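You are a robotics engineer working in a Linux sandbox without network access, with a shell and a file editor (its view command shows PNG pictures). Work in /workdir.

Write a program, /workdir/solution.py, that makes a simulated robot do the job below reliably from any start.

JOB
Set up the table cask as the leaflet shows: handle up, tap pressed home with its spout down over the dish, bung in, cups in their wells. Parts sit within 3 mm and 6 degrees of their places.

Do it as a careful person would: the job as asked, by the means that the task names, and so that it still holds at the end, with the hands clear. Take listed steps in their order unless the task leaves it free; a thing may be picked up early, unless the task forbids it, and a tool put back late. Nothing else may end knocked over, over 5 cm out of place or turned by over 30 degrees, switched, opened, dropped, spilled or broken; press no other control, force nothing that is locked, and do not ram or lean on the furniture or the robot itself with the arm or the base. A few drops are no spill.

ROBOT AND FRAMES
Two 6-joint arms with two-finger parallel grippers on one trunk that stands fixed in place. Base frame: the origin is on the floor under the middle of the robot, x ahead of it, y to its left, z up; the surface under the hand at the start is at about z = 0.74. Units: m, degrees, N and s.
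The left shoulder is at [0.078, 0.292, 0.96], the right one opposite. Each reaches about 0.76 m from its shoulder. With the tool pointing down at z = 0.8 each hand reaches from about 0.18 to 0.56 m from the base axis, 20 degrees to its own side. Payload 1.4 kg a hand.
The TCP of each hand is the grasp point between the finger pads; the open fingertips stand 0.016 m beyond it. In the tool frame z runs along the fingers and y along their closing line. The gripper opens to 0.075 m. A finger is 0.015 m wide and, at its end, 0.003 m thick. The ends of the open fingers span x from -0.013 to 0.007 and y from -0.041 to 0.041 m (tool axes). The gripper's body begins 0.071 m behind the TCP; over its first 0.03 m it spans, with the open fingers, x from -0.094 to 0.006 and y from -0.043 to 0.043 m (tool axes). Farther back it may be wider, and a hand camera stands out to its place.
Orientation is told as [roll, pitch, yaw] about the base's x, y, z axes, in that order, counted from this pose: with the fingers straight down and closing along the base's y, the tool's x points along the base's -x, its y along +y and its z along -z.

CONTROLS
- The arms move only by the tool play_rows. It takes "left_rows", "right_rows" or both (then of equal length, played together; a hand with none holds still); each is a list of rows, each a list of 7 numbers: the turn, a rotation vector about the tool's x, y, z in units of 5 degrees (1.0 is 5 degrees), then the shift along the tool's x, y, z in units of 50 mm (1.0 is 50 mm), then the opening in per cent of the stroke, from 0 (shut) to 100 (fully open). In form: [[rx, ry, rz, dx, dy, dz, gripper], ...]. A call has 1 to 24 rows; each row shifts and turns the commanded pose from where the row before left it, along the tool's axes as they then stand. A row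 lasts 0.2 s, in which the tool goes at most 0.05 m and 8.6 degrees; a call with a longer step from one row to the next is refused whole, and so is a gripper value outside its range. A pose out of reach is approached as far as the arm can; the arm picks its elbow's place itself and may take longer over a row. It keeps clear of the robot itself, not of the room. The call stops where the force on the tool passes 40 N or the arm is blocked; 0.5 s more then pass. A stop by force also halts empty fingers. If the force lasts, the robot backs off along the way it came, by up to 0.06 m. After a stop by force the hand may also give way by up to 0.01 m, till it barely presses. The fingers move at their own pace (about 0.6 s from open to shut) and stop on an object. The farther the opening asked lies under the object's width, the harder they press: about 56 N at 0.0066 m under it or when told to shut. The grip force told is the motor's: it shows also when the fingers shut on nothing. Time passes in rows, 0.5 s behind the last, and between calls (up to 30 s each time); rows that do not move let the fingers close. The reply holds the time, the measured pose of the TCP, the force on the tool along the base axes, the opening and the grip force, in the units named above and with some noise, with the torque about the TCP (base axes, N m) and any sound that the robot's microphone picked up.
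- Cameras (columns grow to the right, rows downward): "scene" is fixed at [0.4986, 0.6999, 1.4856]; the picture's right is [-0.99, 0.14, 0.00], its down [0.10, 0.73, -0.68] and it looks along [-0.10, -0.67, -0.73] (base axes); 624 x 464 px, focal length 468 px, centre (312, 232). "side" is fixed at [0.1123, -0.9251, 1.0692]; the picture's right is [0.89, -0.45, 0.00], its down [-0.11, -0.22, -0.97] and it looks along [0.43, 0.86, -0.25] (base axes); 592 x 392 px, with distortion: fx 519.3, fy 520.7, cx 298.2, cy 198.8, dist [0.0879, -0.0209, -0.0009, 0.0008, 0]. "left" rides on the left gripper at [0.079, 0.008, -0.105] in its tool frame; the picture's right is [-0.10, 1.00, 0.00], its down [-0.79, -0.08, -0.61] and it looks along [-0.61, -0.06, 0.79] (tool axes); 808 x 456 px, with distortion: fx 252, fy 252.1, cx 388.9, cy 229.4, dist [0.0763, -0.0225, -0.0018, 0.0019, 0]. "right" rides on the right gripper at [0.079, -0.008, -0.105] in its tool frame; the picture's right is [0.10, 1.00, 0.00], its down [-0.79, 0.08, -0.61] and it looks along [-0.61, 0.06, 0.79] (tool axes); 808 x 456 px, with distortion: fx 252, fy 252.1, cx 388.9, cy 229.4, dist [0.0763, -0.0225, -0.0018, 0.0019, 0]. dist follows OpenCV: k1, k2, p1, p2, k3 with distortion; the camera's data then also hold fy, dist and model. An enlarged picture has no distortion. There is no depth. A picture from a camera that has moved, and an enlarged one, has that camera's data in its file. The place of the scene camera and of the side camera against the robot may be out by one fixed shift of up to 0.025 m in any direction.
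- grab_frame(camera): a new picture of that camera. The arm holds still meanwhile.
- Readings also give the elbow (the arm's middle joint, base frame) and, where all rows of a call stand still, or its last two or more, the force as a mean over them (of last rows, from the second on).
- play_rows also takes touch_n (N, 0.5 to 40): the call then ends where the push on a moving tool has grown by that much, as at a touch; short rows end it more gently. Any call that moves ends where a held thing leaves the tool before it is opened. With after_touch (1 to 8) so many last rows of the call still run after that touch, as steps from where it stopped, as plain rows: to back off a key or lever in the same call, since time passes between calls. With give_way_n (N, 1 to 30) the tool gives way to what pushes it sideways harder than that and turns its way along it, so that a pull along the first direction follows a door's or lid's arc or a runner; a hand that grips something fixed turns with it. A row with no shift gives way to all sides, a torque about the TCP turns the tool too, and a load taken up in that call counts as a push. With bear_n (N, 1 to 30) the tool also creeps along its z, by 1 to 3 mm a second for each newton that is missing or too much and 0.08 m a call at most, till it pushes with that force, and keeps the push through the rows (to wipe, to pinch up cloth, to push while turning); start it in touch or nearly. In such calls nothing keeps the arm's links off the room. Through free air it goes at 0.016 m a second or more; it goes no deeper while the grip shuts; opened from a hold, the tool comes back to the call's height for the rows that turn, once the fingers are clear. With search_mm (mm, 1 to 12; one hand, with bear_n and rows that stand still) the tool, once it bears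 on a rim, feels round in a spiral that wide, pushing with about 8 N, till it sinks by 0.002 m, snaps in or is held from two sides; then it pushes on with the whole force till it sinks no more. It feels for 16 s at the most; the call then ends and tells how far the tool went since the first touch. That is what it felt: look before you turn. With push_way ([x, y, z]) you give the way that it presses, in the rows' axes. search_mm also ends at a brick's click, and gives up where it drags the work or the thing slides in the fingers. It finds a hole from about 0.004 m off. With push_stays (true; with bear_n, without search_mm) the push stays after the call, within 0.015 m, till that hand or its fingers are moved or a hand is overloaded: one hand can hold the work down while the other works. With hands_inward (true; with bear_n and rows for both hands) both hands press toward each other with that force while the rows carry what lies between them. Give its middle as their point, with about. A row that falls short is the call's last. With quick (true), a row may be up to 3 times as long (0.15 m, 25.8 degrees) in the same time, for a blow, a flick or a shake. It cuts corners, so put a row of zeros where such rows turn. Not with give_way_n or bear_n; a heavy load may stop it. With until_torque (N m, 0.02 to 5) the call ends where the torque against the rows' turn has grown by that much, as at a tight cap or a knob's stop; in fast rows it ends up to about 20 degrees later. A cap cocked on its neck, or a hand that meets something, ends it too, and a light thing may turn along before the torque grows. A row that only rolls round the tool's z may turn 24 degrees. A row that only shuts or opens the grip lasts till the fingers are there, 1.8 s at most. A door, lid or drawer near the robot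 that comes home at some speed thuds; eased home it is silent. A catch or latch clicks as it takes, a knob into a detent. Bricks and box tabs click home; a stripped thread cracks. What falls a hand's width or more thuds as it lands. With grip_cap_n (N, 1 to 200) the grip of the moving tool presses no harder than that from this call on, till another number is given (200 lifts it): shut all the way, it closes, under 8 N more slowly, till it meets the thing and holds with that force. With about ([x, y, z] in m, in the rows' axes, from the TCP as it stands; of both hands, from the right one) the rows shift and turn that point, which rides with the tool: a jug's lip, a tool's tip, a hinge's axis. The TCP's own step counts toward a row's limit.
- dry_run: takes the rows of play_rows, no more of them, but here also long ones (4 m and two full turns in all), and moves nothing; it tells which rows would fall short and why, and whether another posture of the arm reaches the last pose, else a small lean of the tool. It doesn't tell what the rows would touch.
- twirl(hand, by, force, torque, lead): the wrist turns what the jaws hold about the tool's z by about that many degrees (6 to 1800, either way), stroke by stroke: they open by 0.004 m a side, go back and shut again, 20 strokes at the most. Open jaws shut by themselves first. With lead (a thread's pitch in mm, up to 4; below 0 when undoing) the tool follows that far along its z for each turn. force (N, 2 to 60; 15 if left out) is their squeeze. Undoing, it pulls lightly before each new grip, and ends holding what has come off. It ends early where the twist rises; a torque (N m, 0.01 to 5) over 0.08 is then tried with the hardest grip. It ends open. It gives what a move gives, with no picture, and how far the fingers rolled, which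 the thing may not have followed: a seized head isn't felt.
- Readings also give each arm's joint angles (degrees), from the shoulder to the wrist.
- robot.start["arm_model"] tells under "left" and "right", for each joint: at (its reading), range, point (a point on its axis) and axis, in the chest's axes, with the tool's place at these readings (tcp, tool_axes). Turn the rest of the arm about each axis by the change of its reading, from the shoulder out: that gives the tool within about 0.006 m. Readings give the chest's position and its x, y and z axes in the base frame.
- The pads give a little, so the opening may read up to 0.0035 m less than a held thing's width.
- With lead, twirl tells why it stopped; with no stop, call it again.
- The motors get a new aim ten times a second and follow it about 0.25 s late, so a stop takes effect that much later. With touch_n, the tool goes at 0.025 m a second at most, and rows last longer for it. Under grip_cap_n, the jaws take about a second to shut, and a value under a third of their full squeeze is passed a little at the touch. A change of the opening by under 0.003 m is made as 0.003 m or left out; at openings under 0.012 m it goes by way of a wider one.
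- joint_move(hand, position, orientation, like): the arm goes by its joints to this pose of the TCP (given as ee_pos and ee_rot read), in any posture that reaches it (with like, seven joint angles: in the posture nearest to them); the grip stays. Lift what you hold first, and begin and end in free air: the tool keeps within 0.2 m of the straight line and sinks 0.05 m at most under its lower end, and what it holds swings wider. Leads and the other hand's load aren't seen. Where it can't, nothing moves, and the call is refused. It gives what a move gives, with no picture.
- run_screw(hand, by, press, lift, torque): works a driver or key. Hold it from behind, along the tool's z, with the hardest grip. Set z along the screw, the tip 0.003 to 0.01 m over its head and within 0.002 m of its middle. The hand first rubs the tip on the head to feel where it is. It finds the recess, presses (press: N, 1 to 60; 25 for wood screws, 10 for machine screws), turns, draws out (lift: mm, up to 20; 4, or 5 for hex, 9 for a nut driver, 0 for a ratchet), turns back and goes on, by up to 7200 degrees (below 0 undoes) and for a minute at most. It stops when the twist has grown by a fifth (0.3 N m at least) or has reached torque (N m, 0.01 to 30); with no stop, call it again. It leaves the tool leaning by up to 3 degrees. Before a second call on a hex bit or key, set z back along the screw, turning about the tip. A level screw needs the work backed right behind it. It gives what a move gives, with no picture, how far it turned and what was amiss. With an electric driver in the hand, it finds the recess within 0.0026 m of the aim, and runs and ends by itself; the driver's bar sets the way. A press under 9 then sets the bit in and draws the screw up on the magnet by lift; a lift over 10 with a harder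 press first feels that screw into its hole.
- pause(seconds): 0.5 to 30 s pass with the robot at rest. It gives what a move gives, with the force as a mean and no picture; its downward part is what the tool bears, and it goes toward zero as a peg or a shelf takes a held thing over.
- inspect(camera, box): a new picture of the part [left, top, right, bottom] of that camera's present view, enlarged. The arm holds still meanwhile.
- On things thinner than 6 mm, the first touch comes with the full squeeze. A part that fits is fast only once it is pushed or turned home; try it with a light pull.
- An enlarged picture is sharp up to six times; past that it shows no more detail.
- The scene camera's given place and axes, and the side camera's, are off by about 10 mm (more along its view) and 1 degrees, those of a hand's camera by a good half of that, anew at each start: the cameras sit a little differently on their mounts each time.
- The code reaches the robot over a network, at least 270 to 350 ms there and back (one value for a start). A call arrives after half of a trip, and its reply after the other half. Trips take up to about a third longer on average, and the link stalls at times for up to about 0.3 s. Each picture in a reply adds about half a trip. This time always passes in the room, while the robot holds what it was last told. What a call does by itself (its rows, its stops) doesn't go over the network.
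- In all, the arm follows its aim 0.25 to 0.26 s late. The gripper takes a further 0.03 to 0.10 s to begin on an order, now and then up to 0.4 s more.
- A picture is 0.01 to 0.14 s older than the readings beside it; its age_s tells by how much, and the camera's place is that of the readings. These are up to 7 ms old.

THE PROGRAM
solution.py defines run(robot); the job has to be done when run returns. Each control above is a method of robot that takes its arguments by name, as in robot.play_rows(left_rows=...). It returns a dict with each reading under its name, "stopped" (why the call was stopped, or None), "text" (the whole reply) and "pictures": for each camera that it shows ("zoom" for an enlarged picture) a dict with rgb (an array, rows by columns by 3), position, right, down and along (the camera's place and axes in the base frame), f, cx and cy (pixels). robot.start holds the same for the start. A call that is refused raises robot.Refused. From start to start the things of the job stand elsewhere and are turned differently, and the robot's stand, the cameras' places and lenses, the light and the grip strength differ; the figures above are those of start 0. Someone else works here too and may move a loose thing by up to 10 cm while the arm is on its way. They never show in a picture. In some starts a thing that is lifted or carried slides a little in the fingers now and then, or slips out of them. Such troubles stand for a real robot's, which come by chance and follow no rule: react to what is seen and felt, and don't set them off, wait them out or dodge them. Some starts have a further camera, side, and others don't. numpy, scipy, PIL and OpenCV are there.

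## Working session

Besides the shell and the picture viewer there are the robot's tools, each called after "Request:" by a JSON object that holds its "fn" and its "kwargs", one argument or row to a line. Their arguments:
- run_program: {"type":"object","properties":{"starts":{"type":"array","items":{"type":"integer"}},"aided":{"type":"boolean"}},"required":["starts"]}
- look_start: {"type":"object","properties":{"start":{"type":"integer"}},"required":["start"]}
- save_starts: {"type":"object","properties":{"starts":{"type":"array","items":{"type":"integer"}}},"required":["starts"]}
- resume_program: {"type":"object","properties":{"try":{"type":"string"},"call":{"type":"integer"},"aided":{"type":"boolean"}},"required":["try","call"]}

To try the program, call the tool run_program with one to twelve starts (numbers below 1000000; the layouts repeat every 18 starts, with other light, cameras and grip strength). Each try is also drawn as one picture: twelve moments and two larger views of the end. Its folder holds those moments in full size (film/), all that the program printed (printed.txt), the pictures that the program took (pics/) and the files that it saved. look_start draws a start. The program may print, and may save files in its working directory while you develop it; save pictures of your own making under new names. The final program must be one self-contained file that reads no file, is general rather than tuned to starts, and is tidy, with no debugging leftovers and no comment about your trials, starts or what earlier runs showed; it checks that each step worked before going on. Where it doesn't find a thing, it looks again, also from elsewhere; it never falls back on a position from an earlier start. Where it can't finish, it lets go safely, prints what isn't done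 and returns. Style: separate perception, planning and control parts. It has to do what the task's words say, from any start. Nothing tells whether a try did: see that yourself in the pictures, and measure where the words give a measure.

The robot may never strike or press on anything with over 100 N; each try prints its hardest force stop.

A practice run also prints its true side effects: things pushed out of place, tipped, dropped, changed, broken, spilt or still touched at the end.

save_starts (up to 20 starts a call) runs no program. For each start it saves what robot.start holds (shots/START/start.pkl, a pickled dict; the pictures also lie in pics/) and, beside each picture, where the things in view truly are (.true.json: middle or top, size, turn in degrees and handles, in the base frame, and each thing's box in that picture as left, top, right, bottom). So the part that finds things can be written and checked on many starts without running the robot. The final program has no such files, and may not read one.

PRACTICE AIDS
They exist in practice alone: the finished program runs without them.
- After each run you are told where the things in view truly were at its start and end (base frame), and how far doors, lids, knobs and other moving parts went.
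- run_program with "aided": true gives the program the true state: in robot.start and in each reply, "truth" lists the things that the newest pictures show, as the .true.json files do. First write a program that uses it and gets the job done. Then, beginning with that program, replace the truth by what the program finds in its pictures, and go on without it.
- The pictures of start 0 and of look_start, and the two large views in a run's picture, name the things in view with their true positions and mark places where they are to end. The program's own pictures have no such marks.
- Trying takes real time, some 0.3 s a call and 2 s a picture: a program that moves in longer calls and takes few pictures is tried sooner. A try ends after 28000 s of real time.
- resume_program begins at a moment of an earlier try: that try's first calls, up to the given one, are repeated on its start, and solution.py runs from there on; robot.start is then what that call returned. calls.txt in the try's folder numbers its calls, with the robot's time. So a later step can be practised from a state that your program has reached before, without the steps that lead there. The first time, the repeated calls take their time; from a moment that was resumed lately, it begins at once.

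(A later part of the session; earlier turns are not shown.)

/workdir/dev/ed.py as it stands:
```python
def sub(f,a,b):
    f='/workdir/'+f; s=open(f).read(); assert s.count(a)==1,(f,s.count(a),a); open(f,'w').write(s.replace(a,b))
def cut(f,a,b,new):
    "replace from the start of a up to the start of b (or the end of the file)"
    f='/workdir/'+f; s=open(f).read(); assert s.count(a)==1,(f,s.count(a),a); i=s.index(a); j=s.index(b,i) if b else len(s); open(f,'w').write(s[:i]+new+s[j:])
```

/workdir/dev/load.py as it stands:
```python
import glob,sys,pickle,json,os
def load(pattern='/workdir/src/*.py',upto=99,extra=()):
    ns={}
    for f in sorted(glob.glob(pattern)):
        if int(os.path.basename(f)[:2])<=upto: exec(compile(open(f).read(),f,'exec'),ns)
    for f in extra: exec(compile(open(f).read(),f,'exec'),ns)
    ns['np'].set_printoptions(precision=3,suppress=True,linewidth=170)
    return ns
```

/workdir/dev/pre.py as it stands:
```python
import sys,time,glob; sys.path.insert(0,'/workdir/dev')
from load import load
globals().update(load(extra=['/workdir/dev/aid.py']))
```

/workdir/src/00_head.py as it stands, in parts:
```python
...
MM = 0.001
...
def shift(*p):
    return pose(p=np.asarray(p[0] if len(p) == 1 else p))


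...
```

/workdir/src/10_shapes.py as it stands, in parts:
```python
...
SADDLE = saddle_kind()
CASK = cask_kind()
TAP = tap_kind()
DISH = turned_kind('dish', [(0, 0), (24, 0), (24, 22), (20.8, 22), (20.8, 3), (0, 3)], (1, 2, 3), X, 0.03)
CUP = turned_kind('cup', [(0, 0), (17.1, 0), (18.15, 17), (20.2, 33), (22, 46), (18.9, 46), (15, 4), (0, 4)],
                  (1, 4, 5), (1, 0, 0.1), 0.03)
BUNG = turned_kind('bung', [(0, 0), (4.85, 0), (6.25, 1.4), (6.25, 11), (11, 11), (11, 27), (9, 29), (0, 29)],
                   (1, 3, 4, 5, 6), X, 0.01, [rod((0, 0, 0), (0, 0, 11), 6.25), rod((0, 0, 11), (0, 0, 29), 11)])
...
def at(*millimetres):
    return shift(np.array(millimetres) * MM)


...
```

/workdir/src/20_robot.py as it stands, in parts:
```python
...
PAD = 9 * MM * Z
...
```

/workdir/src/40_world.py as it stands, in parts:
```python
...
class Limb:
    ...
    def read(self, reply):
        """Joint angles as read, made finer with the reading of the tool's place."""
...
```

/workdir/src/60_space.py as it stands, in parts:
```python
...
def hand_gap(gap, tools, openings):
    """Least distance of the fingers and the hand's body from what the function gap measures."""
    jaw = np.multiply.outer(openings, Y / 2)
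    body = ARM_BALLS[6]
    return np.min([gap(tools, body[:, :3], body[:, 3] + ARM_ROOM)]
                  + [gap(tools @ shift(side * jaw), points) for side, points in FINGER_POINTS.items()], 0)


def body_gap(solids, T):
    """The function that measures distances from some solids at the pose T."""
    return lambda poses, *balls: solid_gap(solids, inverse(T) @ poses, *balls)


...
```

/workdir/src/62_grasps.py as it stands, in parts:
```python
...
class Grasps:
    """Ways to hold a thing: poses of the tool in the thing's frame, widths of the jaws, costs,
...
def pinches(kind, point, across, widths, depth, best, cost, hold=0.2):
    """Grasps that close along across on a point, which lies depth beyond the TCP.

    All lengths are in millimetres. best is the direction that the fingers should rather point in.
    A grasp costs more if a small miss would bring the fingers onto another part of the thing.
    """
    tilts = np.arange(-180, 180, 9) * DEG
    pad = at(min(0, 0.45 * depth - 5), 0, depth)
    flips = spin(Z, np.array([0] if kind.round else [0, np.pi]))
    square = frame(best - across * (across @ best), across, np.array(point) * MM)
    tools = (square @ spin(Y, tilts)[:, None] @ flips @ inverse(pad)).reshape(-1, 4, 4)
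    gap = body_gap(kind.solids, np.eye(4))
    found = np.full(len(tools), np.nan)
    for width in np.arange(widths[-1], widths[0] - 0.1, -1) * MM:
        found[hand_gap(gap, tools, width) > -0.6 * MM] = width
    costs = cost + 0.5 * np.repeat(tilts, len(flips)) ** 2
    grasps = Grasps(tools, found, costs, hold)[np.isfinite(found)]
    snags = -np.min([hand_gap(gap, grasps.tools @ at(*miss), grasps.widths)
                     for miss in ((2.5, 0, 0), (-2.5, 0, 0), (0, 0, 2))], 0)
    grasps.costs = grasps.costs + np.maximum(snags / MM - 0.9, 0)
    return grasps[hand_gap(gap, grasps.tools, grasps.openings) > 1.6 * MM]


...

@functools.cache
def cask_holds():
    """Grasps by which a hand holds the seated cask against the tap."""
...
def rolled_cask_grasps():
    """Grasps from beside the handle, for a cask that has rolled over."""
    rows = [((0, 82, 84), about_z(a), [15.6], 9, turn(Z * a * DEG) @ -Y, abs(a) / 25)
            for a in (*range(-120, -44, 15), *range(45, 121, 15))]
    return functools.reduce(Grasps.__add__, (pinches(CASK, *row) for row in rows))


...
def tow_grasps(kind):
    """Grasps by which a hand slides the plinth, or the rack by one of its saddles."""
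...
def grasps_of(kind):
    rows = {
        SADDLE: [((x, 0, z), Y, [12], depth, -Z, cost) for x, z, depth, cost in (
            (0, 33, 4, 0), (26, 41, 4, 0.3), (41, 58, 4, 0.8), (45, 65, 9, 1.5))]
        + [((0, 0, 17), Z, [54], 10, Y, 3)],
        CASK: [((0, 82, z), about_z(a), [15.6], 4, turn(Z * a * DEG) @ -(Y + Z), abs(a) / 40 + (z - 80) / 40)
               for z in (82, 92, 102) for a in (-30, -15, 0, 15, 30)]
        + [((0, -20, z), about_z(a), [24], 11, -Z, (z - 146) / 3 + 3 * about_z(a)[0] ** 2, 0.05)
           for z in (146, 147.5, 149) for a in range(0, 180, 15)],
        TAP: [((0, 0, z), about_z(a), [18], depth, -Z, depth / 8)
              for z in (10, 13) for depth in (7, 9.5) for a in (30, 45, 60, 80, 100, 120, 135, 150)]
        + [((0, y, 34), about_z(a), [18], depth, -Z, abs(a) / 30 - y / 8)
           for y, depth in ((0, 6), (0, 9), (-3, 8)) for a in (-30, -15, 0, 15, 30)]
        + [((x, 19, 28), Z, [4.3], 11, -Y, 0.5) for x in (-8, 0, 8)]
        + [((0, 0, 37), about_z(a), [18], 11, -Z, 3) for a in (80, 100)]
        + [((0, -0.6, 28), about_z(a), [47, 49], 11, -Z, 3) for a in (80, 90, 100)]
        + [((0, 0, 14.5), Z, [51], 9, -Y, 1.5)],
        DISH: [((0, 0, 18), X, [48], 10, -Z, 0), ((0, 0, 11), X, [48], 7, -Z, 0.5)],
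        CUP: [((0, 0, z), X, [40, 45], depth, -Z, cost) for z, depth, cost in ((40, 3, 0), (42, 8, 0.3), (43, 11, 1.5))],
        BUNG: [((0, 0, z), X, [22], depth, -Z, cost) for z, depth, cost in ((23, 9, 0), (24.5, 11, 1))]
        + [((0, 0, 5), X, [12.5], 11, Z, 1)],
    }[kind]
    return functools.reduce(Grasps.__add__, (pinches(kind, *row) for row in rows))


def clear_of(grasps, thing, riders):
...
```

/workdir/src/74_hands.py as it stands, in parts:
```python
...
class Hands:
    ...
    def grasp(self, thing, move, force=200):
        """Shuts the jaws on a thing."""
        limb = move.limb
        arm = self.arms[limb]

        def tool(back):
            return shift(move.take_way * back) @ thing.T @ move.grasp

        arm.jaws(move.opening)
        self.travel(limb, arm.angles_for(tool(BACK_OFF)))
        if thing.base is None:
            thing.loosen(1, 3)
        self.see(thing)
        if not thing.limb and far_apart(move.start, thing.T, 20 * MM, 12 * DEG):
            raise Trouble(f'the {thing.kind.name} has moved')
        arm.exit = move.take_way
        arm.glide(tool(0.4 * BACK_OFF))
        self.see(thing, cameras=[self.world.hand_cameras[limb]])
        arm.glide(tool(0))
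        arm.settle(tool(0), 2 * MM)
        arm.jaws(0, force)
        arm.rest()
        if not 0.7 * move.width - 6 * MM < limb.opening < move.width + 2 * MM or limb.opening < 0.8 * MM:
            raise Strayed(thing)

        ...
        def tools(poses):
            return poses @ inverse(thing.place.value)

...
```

```bash
cd /workdir && export OMP_NUM_THREADS=1 && cat > dev/t1.py <<'E'
exec(open('/workdir/dev/pre.py').read())
np.set_printoptions(precision=2,suppress=True,linewidth=170)
t=time.time()
for name,g in [(k.name,grasps_of(k)) for k in (SADDLE,CASK,TAP,DISH,CUP,BUNG)]+[('holds',cask_holds()),('rolled',rolled_cask_grasps()),('tow',tow_grasps(SADDLE))]:
    print(name,len(g.costs),{int(w):(int((abs(g.widths/MM-w)<.6).sum()),np.percentile(g.costs[abs(g.widths/MM-w)<.6],[0,25,50,75]).round(1).tolist()) for w in np.unique((g.widths/MM).round())})
print(time.time()-t)
g=grasps_of(TAP);pt=(g.tools@shift(PAD))[:,:3,3]/MM
k=np.flatnonzero((abs(g.widths-0.018)<1e-4)&(abs(g.tools[:,0,1])>0.99)&(pt[:,2]>25)&(g.tools[:,2,2]<-.6)&(g.tools[:,1,2]<.1))
print([(round(g.tools[i,1,2],1).item(),'W' if g.tools[i,1,0]<0 else 'n',round(g.costs[i],1).item()) for i in k])
E
python dev/t1.py; python - <<'E'
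exec(open('/workdir/dev/ed.py').read())
sub('src/62_grasps.py','''    snags = -np.min([hand_gap(gap, grasps.tools @ at(*miss), grasps.widths)
                     for miss in ((2.5, 0, 0), (-2.5, 0, 0), (0, 0, 2))], 0)
    grasps.costs = grasps.costs + np.maximum(snags / MM - 0.9, 0)
''','''    snags = [hand_gap(gap, grasps.tools @ at(x, 0, z), grasps.widths) < -0.9 * MM
             for x in np.linspace(-6, 6, 9) for z in (0, 2)]
    grasps.costs = grasps.costs + 4 * np.mean(snags, 0) ** 0.5
''')
E
python dev/t1.py
```

```text
saddle 228 {12: (200, [0.0, 0.9, 1.7, 3.2]), 54: (28, [3.0, 3.1, 5.2, 7.0])}
cask 1087 {16: (535, [0.0, 0.8, 1.2, 1.7]), 24: (552, [0.0, 1.4, 2.5, 3.4])}
tap 2091 {4: (104, [0.5, 0.6, 0.9, 1.5]), 18: (1667, [0.0, 2.4, 3.6, 4.5]), 47: (152, [3.0, 3.4, 4.2, 5.8]), 48: (64, [3.0, 3.6, 4.2, 5.2]), 49: (24, [3.0, 3.2, 4.4, 6.5]), 51: (80, [1.5, 1.8, 2.7, 4.3])}
dish 80 {48: (80, [0.0, 0.6, 1.5, 3.0])}
cup 120 {42: (16, [0.0, 0.1, 1.1, 2.6]), 43: (85, [0.0, 1.1, 1.8, 3.9]), 44: (19, [0.3, 1.4, 2.5, 2.9])}
bung 91 {12: (11, [1.0, 1.1, 1.6, 2.2]), 22: (80, [0.0, 1.0, 1.8, 3.2])}
holds 1079 {16: (468, [5.0, 6.0, 6.5, 7.1]), 24: (611, [0.2, 0.6, 1.0, 1.4])}
rolled 354 {16: (354, [1.8, 2.6, 3.6, 7.6])}
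tow 659 {12: (119, [0.0, 0.6, 1.5, 3.2]), 13: (124, [1.7, 1.9, 2.4, 2.9]), 14: (46, [2.2, 2.8, 4.8, 5.7]), 15: (52, [2.9, 3.4, 4.2, 6.2]), 16: (54, [3.2, 3.9, 4.1, 4.8]), 17: (60, [3.5, 4.1, 4.5, 5.4]), 18: (68, [3.3, 3.9, 4.6, 5.2]), 19: (28, [3.9, 4.8, 5.9, 6.7]), 20: (24, [4.3, 6.1, 6.8, 7.2]), 21: (40, [5.6, 5.8, 6.5, 7.3]), 22: (44, [4.6, 5.5, 6.4, 7.4])}
8.700758457183838
[(-0.7, 'n', 0.3), (-0.7, 'W', 0.6), (-0.6, 'n', 0.2), (-0.5, 'n', 0.1), (-0.5, 'W', 0.1), (-0.3, 'n', 0.0), (-0.3, 'W', 0.0), (-0.2, 'n', 0.0), (-0.2, 'W', 0.0), (0.0, 'n', 0.0), (0.0, 'W', 0.0), (-0.7, 'n', 0.3), (-0.6, 'n', 0.2), (-0.6, 'W', 0.3), (-0.5, 'n', 0.1), (-0.5, 'W', 0.1), (-0.3, 'n', 0.0), (-0.3, 'W', 0.0), (-0.2, 'n', 0.0), (-0.2, 'W', 0.0), (0.0, 'n', 0.0), (0.0, 'W', 0.0), (-0.7, 'n', 0.7), (-0.6, 'n', 0.6), (-0.6, 'W', 1.1), (-0.5, 'n', 0.5), (-0.5, 'W', 0.5), (-0.3, 'n', 0.4), (-0.3, 'W', 0.4), (-0.2, 'n', 0.4), (-0.2, 'W', 0.4), (0.0, 'n', 0.4), (0.0, 'W', 0.4)]
saddle 228 {12: (200, [0.0, 0.9, 1.7, 3.2]), 54: (28, [3.0, 4.8, 6.2, 8.3])}
cask 1087 {16: (535, [0.0, 0.8, 1.2, 1.8]), 24: (552, [0.0, 2.4, 3.5, 4.8])}
tap 2091 {4: (104, [0.5, 1.3, 2.6, 3.4]), 18: (1667, [0.0, 3.0, 4.2, 5.2]), 47: (152, [3.0, 4.0, 5.4, 7.0]), 48: (64, [3.0, 3.6, 4.2, 5.2]), 49: (24, [3.0, 3.2, 4.4, 6.5]), 51: (80, [1.5, 1.8, 2.7, 4.3])}
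dish 80 {48: (80, [0.0, 0.6, 1.5, 3.0])}
cup 120 {42: (16, [0.0, 0.1, 3.5, 5.1]), 43: (85, [0.0, 1.1, 1.8, 3.9]), 44: (19, [0.3, 1.4, 2.5, 2.9])}
bung 91 {12: (11, [1.0, 2.9, 3.6, 4.0]), 22: (80, [0.0, 1.0, 1.8, 3.2])}
holds 1079 {16: (468, [5.0, 6.1, 6.7, 7.3]), 24: (611, [0.2, 1.0, 1.5, 2.9])}
rolled 354 {16: (354, [1.8, 3.0, 4.2, 7.8])}
tow 659 {12: (119, [0.0, 0.6, 1.8, 3.2]), 13: (124, [1.7, 1.9, 2.7, 4.1]), 14: (46, [2.2, 2.8, 4.8, 5.7]), 15: (52, [2.9, 4.7, 5.8, 6.6]), 16: (54, [3.2, 3.9, 4.8, 6.2]), 17: (60, [3.5, 4.2, 5.0, 7.2]), 18: (68, [3.4, 4.2, 4.7, 7.2]), 19: (28, [3.9, 4.8, 7.9, 8.8]), 20: (24, [4.3, 8.1, 9.3, 9.6]), 21: (40, [5.6, 6.0, 6.8, 8.3]), 22: (44, [5.5, 5.9, 7.0, 8.4])}
24.18128514289856
[(-0.7, 'n', 0.3), (-0.7, 'W', 3.1), (-0.6, 'n', 0.2), (-0.5, 'n', 0.1), (-0.5, 'W', 2.2), (-0.3, 'n', 0.0), (-0.3, 'W', 1.4), (-0.2, 'n', 0.0), (-0.2, 'W', 0.0), (0.0, 'n', 0.0), (0.0, 'W', 0.0), (-0.7, 'n', 0.3), (-0.6, 'n', 0.2), (-0.6, 'W', 2.3), (-0.5, 'n', 0.1), (-0.5, 'W', 1.7), (-0.3, 'n', 0.0), (-0.3, 'W', 0.0), (-0.2, 'n', 0.0), (-0.2, 'W', 0.0), (0.0, 'n', 0.0), (0.0, 'W', 0.0), (-0.7, 'n', 0.7), (-0.6, 'n', 0.6), (-0.6, 'W', 2.2), (-0.5, 'n', 0.5), (-0.5, 'W', 1.8), (-0.3, 'n', 0.4), (-0.3, 'W', 0.4), (-0.2, 'n', 0.4), (-0.2, 'W', 0.4), (0.0, 'n', 0.4), (0.0, 'W', 0.4)]
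```

```bash
cd /workdir && export OMP_NUM_THREADS=1 && python - <<'E'
exec(open('/workdir/dev/ed.py').read())
sub('src/62_grasps.py','''    snags = [hand_gap(gap, grasps.tools @ at(x, 0, z), grasps.widths) < -0.9 * MM
             for x in np.linspace(-6, 6, 9) for z in (0, 2)]
    grasps.costs = grasps.costs + 4 * np.mean(snags, 0) ** 0.5
''','''    snags = -np.min([hand_gap(gap, grasps.tools @ at(*miss), grasps.widths)
                     for miss in ((2.5, 0, 0), (-2.5, 0, 0), (0, 0, 2))], 0)
    grasps.costs = grasps.costs + np.maximum(snags / MM - 0.9, 0)
''')
sub('src/62_grasps.py','''    }[kind]
    return functools.reduce(Grasps.__add__, (pinches(kind, *row) for row in rows))
''','''    }[kind]
    grasps = functools.reduce(Grasps.__add__, (pinches(kind, *row) for row in rows))
    return off_the_key(grasps) if kind is TAP else grasps
''')
sub('src/62_grasps.py','''@functools.cache
def grasps_of(kind):''','''def off_the_key(grasps):
    """The tap's grasps, those on its barrel dearer where a miss would shut the jaws on the key's ends."""
    key = body_gap(TAP.solids[-1:], np.eye(4))
    room = np.min([hand_gap(key, grasps.tools @ at(x, 0, 1), grasps.widths) for x in np.linspace(-3, 3, 5)], 0)
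    on_barrel = abs(grasps.widths - 18 * MM) < 1 * MM
    return Grasps(grasps.tools, grasps.widths, grasps.costs + on_barrel * np.maximum(2 - 0.7 * room / MM, 0),
                  grasps.holds)


@functools.cache
def grasps_of(kind):''')
sub('src/74_hands.py',"limb.opening < move.width + 2 * MM","limb.opening < move.width + 1.3 * MM")
E
python dev/t1.py | tail -3; grep -h "picked" runs/027_*/log.txt | awk '{print $4}' | sort -n | uniq -c | awk '{printf "%s:%s ",$2,$1}'; echo; (python dev/plantest.py full 8 12 > /tmp/a.txt 2>&1 &  python dev/plantest.py full 7 14 > /tmp/b.txt 2>&1; wait; sleep 20; cat /tmp/a.txt /tmp/b.txt)
```

```text
tow 659 {12: (119, [0.0, 0.6, 1.5, 3.2]), 13: (124, [1.7, 1.9, 2.4, 2.9]), 14: (46, [2.2, 2.8, 4.8, 5.7]), 15: (52, [2.9, 3.4, 4.2, 6.2]), 16: (54, [3.2, 3.9, 4.1, 4.8]), 17: (60, [3.5, 4.1, 4.5, 5.4]), 18: (68, [3.3, 3.9, 4.6, 5.2]), 19: (28, [3.9, 4.8, 5.9, 6.7]), 20: (24, [4.3, 6.1, 6.8, 7.2]), 21: (40, [5.6, 5.8, 6.5, 7.3]), 22: (44, [4.6, 5.5, 6.4, 7.4])}
8.75789737701416
[(-0.7, 'n', 0.4), (-0.7, 'W', 3.8), (-0.6, 'n', 0.4), (-0.5, 'n', 0.1), (-0.5, 'W', 2.7), (-0.3, 'n', 0.0), (-0.3, 'W', 1.0), (-0.2, 'n', 0.0), (-0.2, 'W', 1.2), (0.0, 'n', 0.2), (0.0, 'W', 0.0), (-0.7, 'n', 0.5), (-0.6, 'n', 0.2), (-0.6, 'W', 3.7), (-0.5, 'n', 0.1), (-0.5, 'W', 2.1), (-0.3, 'n', 0.0), (-0.3, 'W', 1.2), (-0.2, 'n', 0.0), (-0.2, 'W', 0.0), (0.0, 'n', 0.0), (0.0, 'W', 0.0), (-0.7, 'n', 0.7), (-0.6, 'n', 0.6), (-0.6, 'W', 4.3), (-0.5, 'n', 0.5), (-0.5, 'W', 2.1), (-0.3, 'n', 0.4), (-0.3, 'W', 0.4), (-0.2, 'n', 0.4), (-0.2, 'W', 0.4), (0.0, 'n', 0.4), (0.0, 'W', 0.4)]
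3.7:1 3.8:2 3.9:1 4.2:3 10.9:1 11.0:2 11.1:6 11.2:7 11.3:1 11.4:8 11.5:2 15.3:4 15.4:8 15.6:15 15.7:4 16.4:1 16.5:2 16.7:1 16.8:4 20.4:4 20.5:2 20.6:1 20.7:3 21.7:1 21.8:3 21.9:3 22.0:1 23.4:1 23.5:1 23.6:1 40.7:1 40.8:3 40.9:2 41.1:5 41.2:1 41.3:2 41.4:5 41.5:1 41.6:2 41.8:3 42.0:2 42.1:3 42.2:2 42.3:3 42.4:2 42.5:1 42.6:7 42.7:1 42.8:1 42.9:2 45.9:2 46.2:2 46.4:1 46.5:3 46.6:1 46.8:4 46.9:6 47.0:1 47.1:3 47.7:1 
Still running in the background as job /tmp/bash_jobs.1000/69f4257960be (pid 6377).
```

```bash
cd /workdir && cat /tmp/a.txt /tmp/b.txt; top -bn1 | head -12; cat src/40_world.py
```

```text
== 8 | plinth [0 0 0 0 0 0 0 0 0 0] 31s | saddle [0 6] tow [0. 0.] 12 l c5 w12 crowd 0 -> [0 0] 19s
     sad:l6(0s) sad:l6(0s) dis:l5(2s) cas:rT25(12s) tap:lTA48(31s) bun:r4(2s) cup:r4(3s) cup:r7(3s) cup:r4(4s) cup:r4(4s)
== 12 | plinth [1 0 0 0 2 0 0 0 0 0] 22s | saddle [0 0] 1s
     sad:lT15(4s) sad:l7(0s) dis:l7(1s) cas:r6(1s) tap:lA36(11s) bun:l5(2s) cup:l4(3s) cup:r4(2s) cup:l4(4s) cup:r3(4s)
== 7 | plinth [0 0 0 0 0 0 11 0 0 0] tow [-19.  -0.] -18 l c5 w14 crowd 0 -> [0 0 0 0 0 0 0 0 0 0] 496s | saddle [5 100] tow [ -0. -19.] -23 l c8 w13 crowd 0 -> [0 3] 45s
     sad:l5(1s) sad:l8(0s) dis:l4(1s) cas:lT30(23s) tap:l14(2s) bun:l4(2s) cup:r8(1s) cup:l7(3s) cup:r4(4s) cup:r4(3s)
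top - 11:42:27 up 10:31,  0 users,  load average: 1.05, 1.06, 0.87
Tasks: 83 total, 3 running, 80 sleep, 0 d-sleep, 0 stopped, 0 zombie
%Cpu(s): 48.8 us,  2.4 sy,  0.0 ni, 43.9 id,  0.0 wa,  0.0 hi,  0.0 si,  4.9 st 
MiB Mem :   3984.7 total,   3377.7 free,    473.9 used,    386.6 buff/cache     
MiB Swap:      0.0 total,      0.0 free,      0.0 used.   3510.9 avail Mem 

  PID USER      PR  NI    VIRT    RES    SHR S  %CPU  %MEM     TIME+ COMMAND
 6389 agent     20   0  483628 173896  50236 R  93.4   4.3  11:31.66 python3.13
    1 root      10 -10   67132  14108   9888 S   0.0   0.3   3:22.82 process_a+
    2 root      20   0       0      0      0 S   0.0   0.0   0:00.01 kthreadd
    3 root      20   0       0      0      0 S   0.0   0.0   0:00.00 pool_work+
    4 root       0 -20       0      0      0 I   0.0   0.0   0:00.00 kworker/R+


# ======================================================================================
# Perception: one Kalman filter for where the cameras, the hands and the things truly are
# ======================================================================================

class Guess:
    """An uncertain pose. slope tells its small motion for each number of the filter."""

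    __array_ufunc__ = None

    def __init__(self, T, slope):
        self.T, self.slope = T, slope

    def __matmul__(self, other):
        if isinstance(other, Guess):
            return Guess(self.T @ other.T, adjoint(inverse(other.T)) @ self.slope + other.slope)
        return Guess(self.T @ other, adjoint(inverse(other)) @ self.slope)

    def inverse(self):
        return Guess(inverse(self.T), -adjoint(self.T) @ self.slope)


class Block:
    """Six numbers of the filter, which correct a pose or six joint angles."""

    def __init__(self, value, first):
        self.value = value
        self.span = slice(first, first + 6)
        self.slope = np.eye(6, Filter.SIZE, first)

    def guess(self):
        return Guess(self.value, self.slope)

    def correct(self, step):
        self.value = self.value @ twist_pose(step) if self.value.ndim == 2 else self.value + step


class Filter:
    SIZE = 6 * 28
    FIT_FLOOR = spread(0.12, 0.06)

    def __init__(self):
        self.cov = np.zeros((self.SIZE, self.SIZE))
        self.blocks = []

    def add(self, value, cov):
        self.blocks.append(Block(value, 6 * len(self.blocks)))
        self.reset(self.blocks[-1], value, cov)
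        return self.blocks[-1]

    def reset(self, block, value, cov):
        block.value = value
        self.cov[block.span] = self.cov[:, block.span] = 0
        self.cov[block.span, block.span] = cov

    def assign(self, block, guess):
        rows = guess.slope @ self.cov
        block.value = guess.T
        self.cov[block.span], self.cov[:, block.span] = rows, rows.T
        self.cov[block.span, block.span] = rows @ guess.slope.T

    def loosen(self, block, cov):
        self.cov[block.span, block.span] += cov

    def fade(self, block, kept, deviation):
        """Keeps a share of each of a block's numbers and lets the rest be drawn anew."""
        block.value = block.value * kept
        self.cov[block.span] *= kept[:, None]
        self.cov[:, block.span] *= kept
        self.loosen(block, np.diag((1 - kept ** 2) * deviation ** 2))

    def save(self):
        return self.cov.copy(), [block.value for block in self.blocks]

    def restore(self, state):
        self.cov = state[0].copy()
        for block, value in zip(self.blocks, state[1]):
            block.value = value

    def cov_of(self, guess):
        return guess.slope @ self.cov @ guess.slope.T

    def learn(self, guess, T, weight, pull=np.zeros(6)):
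        """Takes in that the guessed pose was found at T, with weight and pull as in Fit."""
        damp = np.linalg.inv(np.eye(6) + weight @ self.FIT_FLOOR)
        pull = damp @ (weight @ pose_twist(inverse(guess.T) @ T) + pull)
        weight = damp @ weight
        shared = self.cov @ guess.slope.T
        gain = shared @ np.linalg.inv(np.eye(6) + weight @ guess.slope @ shared)
        step = gain @ pull
        self.cov -= gain @ weight @ shared.T
        self.cov = (self.cov + self.cov.T) / 2
        for block in self.blocks:
            block.correct(step[block.span])


LEANS = pose(turn(np.concatenate([[np.zeros(3)]] + [BEVELS * a * DEG for a in (0.5, 1, 2, 3, 4.5, 6)])))


class Limb:
    """What is known about one arm: its readings, and how its true pose differs from them.

    aim are the joint angles that the motors were last told. Under a motor's torque its link stands
    off the reading, by some backlash (play) and in proportion to the torque (give). The wrist's
    offsets (zero) hardly shift a hand that points down, so the base is taken to stand off against them.
    """

    PLAY_TORQUE = np.array([0.17, 0.17, 0.17, 0.06, 0.04, 0.04])
    WANDER = np.array([0.08, 0.06, 0.06, 0.14, 0.14, 0.1]) * DEG

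    def __init__(self, name, filter_, start):
        def angles(values, deviations):
            return filter_.add(np.array(values) * DEG, np.diag(np.array(deviations) * DEG) ** 2)

        self.name, self.filter = name, filter_
        self.sign = 1 if name == 'right' else -1
        points = start['arm_model'][name]['point']
        self.root = shift(np.round(np.add(start['chest position'], [*points[0][:2], points[1][2]]), 3))
        self.base = filter_.add(self.root @ spin(Y, -0.9 * DEG), spread((3, 3, 1.5), (0.25, 0.3, 0.25)))
        self.zero = angles([0, 0.4, 0.15, 0, 0, 0], [0.4, 0.4, 0.4, 2.8, 1.8, 2.2])
        down = link_frames(np.array([0, 0, 90, 90, 0, 0]) * DEG)
        shifts = jacobian(down, down[6, :3, 3]) * np.outer(np.arange(6) < 3, np.arange(6) >= 3)
        filter_.assign(self.base, Guess(self.base.value, self.base.slope - shifts @ self.zero.slope))
        self.play = angles([0.25, 0, 0, 0.1, 0.13, 0.06], [0.1, 0.03, 0.03, 0.05, 0.06, 0.05])
        self.give = angles([0.02, 0.045, 0.01, 0.25, 0.24, 0.2], [0.02, 0.02, 0.02, 0.12, 0.12, 0.12])
        self.wander = angles(np.zeros(6), self.WANDER / DEG)
        self.held = None
        self.aim = self.reading = self.read(start)
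        self.torques = own_weight(link_frames(self.reading))
        self.opening = start[name + '_grip_width']

    def read_tool(self, reply):
        R = Rotation.from_euler('xyz', reply[self.name + '_ee_rot'], degrees=True).as_matrix()
        return pose(R * [-1, 1, -1], reply[self.name + '_ee_pos'])

    def read(self, reply):
        """Joint angles as read, made finer with the reading of the tool's place."""
        a = reply[self.name + '_joint angles']
        q = np.array([self.sign * a[0], a[1], a[3], a[4], self.sign * (a[5] - 90), self.sign * a[6]]) * DEG
        frames = self.root @ link_frames(q)
        J = jacobian(frames, frames[6, :3, 3])[:3]
        miss = np.subtract(reply[self.name + '_ee_pos'], frames[6, :3, 3])
        return q + J.T @ np.linalg.solve(J @ J.T + 0.05 ** 2 * np.eye(3), miss)

    def as_told(self, q):
        """Joint angles in the form that the robot tells them in."""
        a = q / DEG
        return [self.sign * a[0], a[1], 0.0, a[2], a[3], self.sign * a[4] + 90, self.sign * a[5]]

    def note(self, reply):
        reading = self.read(reply)
        torques = own_weight(link_frames(reading)) - STIFFNESS * (self.aim - reading)
        change = (norm(reading - self.reading) / (40 * DEG)
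                  + (self.sag(torques) - self.sag(self.torques)) ** 2 / (0.5 * DEG) ** 2)
        self.filter.fade(self.wander, np.exp(-change), self.WANDER)
        self.reading, self.torques = reading, torques
        self.opening = reply[self.name + '_grip_width']

    def sag(self, torques):
        return self.give.value * torques + self.play.value * np.tanh(torques / self.PLAY_TORQUE)

    def error(self, torques):
        """True joint angles less their readings, while the motors bear these torques."""
        return self.zero.value + self.wander.value + self.sag(torques)

    @property
    def q(self):
        return self.reading + self.error(self.torques)

    def stretch(self, q):
        """The arm's level heading, how far its base stands off along it, and how much farther it can reach."""
        heading = np.cos(q[..., :1]) * X + np.sin(q[..., :1]) * Y
        bend = q[..., 2] - self.zero.value[2] - JOINT_LOW[2]
        return heading, heading @ (self.base.value - self.root)[:3, 3], 0.065 * bend * (abs(bend) + 10 * DEG)

    def shortfall(self, q):
        """Near its full stretch an arm whose base stands off gets less far than its angles say."""
        heading, off, reserve = self.stretch(q)
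        return heading * (0.12 * off ** 2 / np.maximum(reserve - 0.3 * off + 2 * MM, 4 * MM))[..., None]

    def frames(self, q=None):
        q = self.q if q is None else q
        return (shift(-self.shortfall(q)) @ self.base.value)[..., None, :, :] @ link_frames(q)

    @property
    def T(self):
        return self.frames()[6]

    def guess(self):
        frames = link_frames(self.q)
        J = adjoint(pose(frames[6, :3, :3].T)) @ jacobian(frames, frames[6, :3, 3])
        slope = (self.zero.slope + self.wander.slope + self.torques[:, None] * self.give.slope
                 + np.tanh(self.torques / self.PLAY_TORQUE)[:, None] * self.play.slope)
        return self.base.guess() @ Guess(inverse(self.base.value) @ self.T, J @ slope)

    def solve(self, tool):
        """True joint angles for true tool poses."""
        return joint_angles(inverse(self.base.value) @ tool)

    def margin(self, q):
        """How far the joints are from their limits; below zero where q can't be reached.

        The last degrees of the elbow count less, since they add so little reach. The wrist has to
        keep off the first joint's axis.
        """
        _, off, reserve = self.stretch(q)
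        reserve = 4.3 * (reserve - np.maximum(off, -0.3 * off))
        q = q - self.zero.value
        pitches = np.cumsum(q[..., 1:4], -1)
        out = np.sin(pitches) @ JOINT_STEPS[2:5, 2] + np.cos(pitches) @ JOINT_STEPS[2:5, 0]
        limits = np.minimum(q + np.minimum(self.zero.value, 0) - JOINT_LOW,
                            JOINT_HIGH - q - np.maximum(self.zero.value, 0)).min(-1)
        return np.nan_to_num(np.min([limits, reserve, 5 * (out - 50 * MM)], 0), nan=-1)

    def reach(self, tools, point=np.zeros(3)):
        """Joint angles for tool poses, which lean a little about a point where they have to."""
        tools = tools[..., None, :, :] @ shift(point) @ LEANS @ shift(-point)
        q = self.solve(tools)
        for _ in range(2):
            q = self.solve(shift(np.nan_to_num(self.shortfall(q))) @ tools)
        first = np.argmax(self.margin(q) > 0, -1)
        return np.take_along_axis(q, first[..., None, None], -2)[..., 0, :]


class Thing:
    """A thing whose place is given from its base: the room (None), a hand, or a thing that bears it.

    tumbled tells that it has fallen or been knocked, so that it may lie in any way. A thing that
    stands in a hole of its base has a socket: its place there, and the covariance of its play.
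    """

    PLAY = {SADDLE: spread((0.2, 0.5, 0.3), (4, 0.3, 0.3)), DISH: spread((0.7, 0.7, 0.3), (0.4, 0.4, 0.01)),
            CUP: spread((1.1, 1.1, 0.3), (0.4, 0.4, 0.01)), BUNG: spread((0.3, 0.3, 0.5), (1, 1, 0.01)),
            TAP: spread(0.3, (1, 1, 2))}

    def __init__(self, kind, filter_):
        self.kind, self.filter = kind, filter_
        self.place = filter_.add(np.eye(4), np.zeros((6, 6)))
        self.known = self.tumbled = False
        self.base = self.socket = None

    def guess(self):
        return self.place.guess() if self.base is None else self.base.guess() @ self.place.guess()

    @property
    def T(self):
        return self.place.value if self.base is None else self.base.T @ self.place.value

    @property
    def middle(self):
        return apply(self.T, self.kind.middle)

    @property
    def limb(self):
        return self.base if isinstance(self.base, Limb) else None

    def goes_with(self, other):
        return other in (self, self.base) or isinstance(self.base, Thing) and self.base.goes_with(other)

    def own_cov(self, T, shifts, turns):
        """Covariance of a motion about the middle along the axes that T is given in."""
        A = adjoint(inverse(T) @ shift(apply(T, self.kind.middle)))
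        cov = A @ spread(shifts, turns) @ A.T
        if self.kind.round:
            cov[5] = cov[:, 5] = 0
        return cov

    def put(self, T, shifts, turns):
        """Starts afresh from the pose T; the deviations are in millimetres and degrees."""
        self.set_on(None)
        self.known = True
        self.filter.reset(self.place, T, self.own_cov(T, shifts, turns))

    def mount(self, base, place, shifts, turns):
        """Starts afresh from a place on the thing base."""
        self.set_on(base)
        self.known = base.known
        self.filter.reset(self.place, place, self.own_cov(place, shifts, turns))

    def lodge(self, place):
        """Notes that the thing stands in the hole at this place of its base."""
        self.socket = place @ spin(Z, yaw_of(inverse(place) @ self.place.value)), self.PLAY[self.kind]
        self.filter.learn(self.place.guess(), self.socket[0], np.linalg.inv(self.socket[1]))

    def loosen(self, shift_, turn_):
        """Allows for a move of about so many millimetres and degrees.

        On the table it is a level one, a large one in a hand keeps between the jaws, and in a
        socket it keeps within the play.
        """
        if self.socket and shift_ >= 1:
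            return self.filter.reset(self.place, *self.socket)
        shifts, turns = ((1, 1, 0.05), (0.05, 0.05, 1)) if self.base is None else (1, 1)
        if self.limb and shift_ > 4:
            shifts, turns = (1, 0.2, 1), (0.4, 1.5, 0.4)
        self.filter.loosen(self.place, self.own_cov(self.place.value, np.multiply(shift_, shifts),
                                                    np.multiply(turn_, turns)))

    def set_on(self, base):
        guess = self.guess()
        self.filter.assign(self.place, guess if base is None else base.guess().inverse() @ guess)
        if self.limb:
            self.limb.held = None
        self.base, self.socket = base, None
        if self.limb:
            self.limb.held = self


class Camera:
    def __init__(self, name, data, filter_, limb=None, limb_told=np.eye(4)):
        self.name, self.limb = name, limb
        self.size = np.array(data['rgb'].shape[1::-1])
        self.f, self.centre = data['f'], np.array([data['cx'], data['cy']])
        self.bend = data.get('dist', (0, 0))[:2]
        told = inverse(limb_told) @ Picture(data).told
        self.mount = filter_.add(told, spread(5, 0.5) if limb else spread((16, 16, 20), 0.8))

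    def guess(self):
        return self.mount.guess() if self.limb is None else self.limb.guess() @ self.mount.guess()

    @property
    def T(self):
        return self.mount.value if self.limb is None else self.limb.T @ self.mount.value

    def pixels(self, points):
        """Where points in the camera's frame are in its whole picture."""
        xy = points[..., :2] / np.maximum(points[..., 2:], 0.01)
        r2 = np.minimum(np.sum(xy ** 2, -1, keepdims=True), 3)
        return xy * (1 + self.bend[0] * r2 + self.bend[1] * r2 ** 2) * self.f + self.centre

    def holds(self, points):
        pixels = self.pixels(points)
        return np.all((pixels > 0) & (pixels < self.size), -1) & (points[..., 2] > 0.03)

    def box_around(self, points):
        """The least sharp box of the picture's own shape around points in the camera's frame."""
        pixels = np.clip(self.pixels(points), 0, self.size)
        low, high = pixels.min(0), pixels.max(0)
        size = np.floor(self.size * np.clip(((high - low) / self.size).max(), 1 / 6, 1))
        corner = np.floor(np.clip((low + high - size) / 2, 0, self.size - size))
        return [int(v) for v in (*corner, *(corner + size))]


class World:
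    KIT = [PLINTH, LEAFLET, CASK, RACK, BLOCK, SADDLE, SADDLE, CUP, CUP, CUP, CUP, DISH, TAP, BUNG]

    def __init__(self, start):
        self.filter = Filter()
        self.limbs = [Limb(name, self.filter, start) for name in ('left', 'right')]
        self.hand_cameras = {limb: Camera(limb.name, start['pictures'][limb.name], self.filter, limb,
                                          limb.read_tool(start)) for limb in self.limbs}
        self.fixed_cameras = [Camera(name, start['pictures'][name], self.filter)
                              for name in ('scene', 'side') if name in start['pictures']]
        self.cameras = self.fixed_cameras + list(self.hand_cameras.values())
        self.things = [Thing(kind, self.filter) for kind in self.KIT]
        for saddle, place in zip(self.all(SADDLE), RACK_SEATS):
            saddle.mount(self.one(RACK), place, 0.3, 1)
            saddle.lodge(place)

    def all(self, kind):
        return [thing for thing in self.things if thing.kind is kind]

    def one(self, kind):
        return self.all(kind)[0]

    def known(self):
        return [thing for thing in self.things if thing.known]

    def riders(self, thing):
        """All that a thing or a hand bears."""
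        return [other for other in self.things if other is not thing and other.goes_with(thing)]

    @contextlib.contextmanager
    def imagined(self):
        """Within this, things can be put elsewhere in thought."""
        state, bases = self.filter.save(), [(thing.base, thing.socket, thing.known) for thing in self.things]
        held = [limb.held for limb in self.limbs]
        try:
            yield
        finally:
            self.filter.restore(state)
            for thing, (base, socket, known) in zip(self.things, bases):
                thing.base, thing.socket, thing.known = base, socket, known
            for limb, thing in zip(self.limbs, held):
                limb.held = thing

    def other(self, limb):
        return self.limbs[self.limbs[0] is limb]

    def screens(self, camera, view=None):
        """A function that gives all that stands before the camera, some things left out.

        With view, a hand camera's pose, its own arm is left out too.
        """
        C = inverse(camera.T if view is None else view)
        triangles = {thing: apply(C @ thing.T, thing.kind.mesh.triangles) for thing in self.known()}
        triangles[TRUNK] = apply(C, TRUNK.mesh.triangles)
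        balls = []
        for limb in self.limbs:
            own = limb is camera.limb
            frames = C @ limb.frames()
            hand = finger_mesh(limb.opening + 2 * MM * (limb.held is not None)) + CARRIAGE
            triangles[limb] = apply(inverse(camera.mount.value) if own else frames[6], hand.triangles)
            if not own or view is None:
                balls.append(np.c_[ball_centres(frames), BALL_RADII][BALL_LINKS < (3 if own else 7)])

        def screen(*without):
            return Screen(np.concatenate([t for key, t in triangles.items() if key not in without]),
                          np.concatenate(balls))
        return screen
```

```bash
cd /workdir && cat src/66_tow.py; cat /tmp/b.txt; tail -qn1 runs/027_*/printed.txt | cut -c1-200
```

```text
class Towing:
    """Plans a short slide of the rack or the plinth where the arms can't work well at its place."""

    EASY = 3.5
    SHIFTS = [(0, 0)] + [(length, angle) for length in (19, 38) for angle in (90, 135, 180, 225, 270)]
    TURNS = (0, -12, 12, -18, 18, -23, 23)

    def __init__(self, world, planner):
        self.world, self.planner = world, planner

    def rack_tasks(self):
        """For each saddle in the rack, the nearer one first, a function that rates taking it out."""
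        saddles = sorted(self.world.riders(self.world.one(RACK)), key=lambda saddle: saddle.T[0, 3])

        def rate(k):
            for saddle in saddles[:k]:
                saddle.known = False
            return self.planner.pick_cost(saddles[k])
        return [functools.partial(rate, k) for k in range(len(saddles))]

    def plinth_tasks(self, seats, empty):
        """For each empty seat, a function that rates filling it once those before it are filled."""
        spare = [thing for thing in self.world.things if not any(seat.holds(thing) for seat in seats)]
        things = [spare.pop([thing.kind for thing in spare].index(seat.kind)) for seat in empty]

        def rate(k):
            for thing, seat in zip(things[:k], empty):
                thing.mount(seat.base, seat.place, 1, 1)
            grasps = grasps_of(empty[k].kind)
            return self.planner.seat_stop(things[k], empty[k], grasps).least(grasps) - 8 * (empty[k].kind is TAP)
        return [functools.partial(rate, k) for k in range(len(empty))]

    def strain(self, base, T, task):
        """How much harder than easy a task is with the base at the pose T."""
        with self.world.imagined():
            base.put(T, 1, 1)
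            return np.clip(task() - self.EASY, 0, 100)

    def crowding(self, base, T):
        """The cost of what the base meets on its way to T; only the empty block may be nudged."""
        move = pose_twist(inverse(base.T) @ T)
        poses = np.array([base.T @ twist_pose(share * move) for share in (0, 0.35, 0.7, 1)])
        cost = 0
        for other in self.world.known():
            if not other.goes_with(base):
                gaps = body_gap(other.kind.solids, other.T)(poses, surface_points(base.kind.mesh, 8 * MM))
                lack = min(gaps[0] - 1 * MM, 8 * MM) - gaps.min()
                if lack > 0:
                    cost += 3 + lack / (4 * MM) if other.kind is BLOCK and lack < 18 * MM else np.inf
        return cost

    def carry(self, base, T):
        """The cheapest (handle, Move) that slides the base to the pose T."""
        best = None
        for handle in [base] if base.kind is PLINTH else self.world.riders(base):
            grasps = clear_of(tow_grasps(handle.kind), handle, self.world.riders(handle))
            slide = T @ inverse(base.T)
            for limb in self.world.limbs:
                take = Stations(self.planner.space(limb, [handle]), handle.kind, handle.T, grasps, lift=0)
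                with self.world.imagined():
                    base.put(T, 1, 1)
                    leave = Stations(self.planner.space(limb, [handle]), handle.kind, handle.T, grasps, lift=0)
                same = norm((slide @ take.tools - leave.tools).reshape(-1, 16)) < 1e-3
                costs = np.where(same, take.costs + leave.costs + grasps.costs, np.inf)
                if costs.min() < (best[1].cost if best else np.inf):
                    chain = [Stop(handle.T, {}, {limb: take}), Stop(None, {limb: leave}, {})]
                    best = handle, Move(limb, grasps, costs.argmin(), chain, costs.min())
        return best

    def plan(self, base, home, tasks):
        """The (handle, Move) that best eases the tasks and keeps the base near home, or None."""
        strains = [self.strain(base, base.T, task) for task in tasks]
        tasks = [tasks[k] for k in np.argsort(strains)[::-1]]
        options = [(3 + length / 25 + (turn_ / 16) ** 2,
                    shift(about_z(angle) * length * MM) @ home @ spin(Z, turn_ * DEG))
                   for length, angle in self.SHIFTS for turn_ in self.TURNS]
        least, best = sum(strains), None
        for cost, T in sorted(options, key=lambda option: option[0]):
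            if cost < least:
                cost += self.crowding(base, T)
            for task in tasks:
                if cost < least:
                    cost += self.strain(base, T, task)
            tow = self.carry(base, T) if cost < least else None
            if tow and cost + 0.2 * tow[1].cost < least:
                least, best = cost + 0.2 * tow[1].cost, tow
        return best
== 7 | plinth [0 0 0 0 0 0 11 0 0 0] tow [-19.  -0.] -18 l c5 w14 crowd 0 -> [0 0 0 0 0 0 0 0 0 0] 496s | saddle [5 100] tow [ -0. -19.] -23 l c8 w13 crowd 0 -> [0 3] 45s
     sad:l5(1s) sad:l8(0s) dis:l4(1s) cas:lT30(23s) tap:l14(2s) bun:l4(2s) cup:r8(1s) cup:l7(3s) cup:r4(4s) cup:r4(3s)
647 errors sad 1.6/1.4 sad 0.4/0.2 dis 0.6/0.1 cas 1.3/0.5 tap 0.1/0.8 bun 0.2/0.1 cup 1.0/2.1 cup 0.3/0.1 cup 0.3/0.2 cup 0.4/0.3 troubles 0 t 1424 real 2588
793 errors sad 0.7/0.2 sad 0.2/0.3 dis 0.5/0.3 cas 0.5/0.1 tap 0.2/0.5 bun 0.3/0.3 cup 0.4/0.1 cup 0.3/0.3 cup 0.2/0.1 cup 0.4/0.2 troubles 0 t 1915 real 2999
756 errors sad 0.2/0.2 sad 0.5/0.2 dis 0.5/0.0 cas 460.3/135.7 tap 117.1/148.6 bun 111.3/133.9 cup 0.3/0.1 cup 0.4/0.1 cup 0.3/0.1 cup 0.5/0.0 troubles 16 t 1639 real 3369
525 errors sad 0.3/0.2 sad 0.4/0.2 dis 0.6/0.1 cas 1.2/0.3 tap 109.4/78.3 bun 0.1/0.2 cup 0.6/0.1 cup 0.4/0.2 cup 0.3/0.1 cup 0.4/0.1 troubles 4 t 1181 real 2105
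977 errors sad 0.4/0.4 sad 0.3/0.2 dis 0.2/0.5 cas 407.6/118.6 tap 0.1/1.6 bun 0.1/0.4 cup 0.3/0.2 cup 0.3/0.2 cup 0.4/0.1 cup 0.3/0.4 troubles 17 t 2248 real 4098
1559 errors sad 8.6/0.2 sad 0.2/0.3 dis 0.6/0.1 cas 314.0/161.6 tap 0.1/2.2 bun 51.1/26.9 cup 36.1/0.7 cup 0.2/0.7 cup 0.5/0.1 cup 0.6/0.2 troubles 19 t 3522 real 5525
1863 errors sad 0.7/0.2 sad 0.3/0.3 dis 0.6/0.3 cas 0.6/0.1 tap 0.3/0.4 bun 0.1/0.4 cup 0.3/0.2 cup 0.3/1.5 cup 0.5/0.3 cup 0.3/0.3 troubles 12 t 4466 real 6246
585 errors sad 0.4/0.1 sad 0.3/0.2 dis 0.3/0.4 cas 298.0/171.3 tap 242.8/94.8 bun 97.8/153.1 cup 0.5/0.1 cup 0.3/0.2 cup 0.5/0.1 cup 0.4/0.2 troubles 6 t 1234 real 3019
689 errors sad 0.1/0.2 sad 0.7/0.1 dis 0.4/0.5 cas 408.4/117.5 tap 91.9/155.3 bun 120.5/90.3 cup 0.4/0.2 cup 0.5/0.2 cup 0.4/0.2 cup 0.4/0.2 troubles 24 t 1452 real 2692
702 errors sad 0.6/0.1 sad 0.5/0.2 dis 0.5/0.5 cas 0.4/0.4 tap 0.5/0.7 bun 0.3/0.1 cup 0.3/0.2 cup 0.3/0.3 cup 0.5/0.1 cup 0.4/0.1 troubles 0 t 1608 real 3298
1387 errors sad 0.3/0.3 sad 35.2/86.8 dis 0.4/0.1 cas 408.6/80.1 tap 0.1/0.8 bun 102.6/128.2 cup 0.3/0.1 cup 0.2/0.3 cup 0.7/0.2 cup 0.3/0.0 troubles 19 t 3420 real 5525
1068 errors sad 0.5/0.2 sad 0.2/0.2 dis 0.4/0.2 cas 1.8/0.6 tap 0.2/0.6 bun 0.2/0.1 cup 0.5/0.2 cup 0.5/0.1 cup 0.5/0.2 cup 0.2/0.0 troubles 2 t 2836 real 4582
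```

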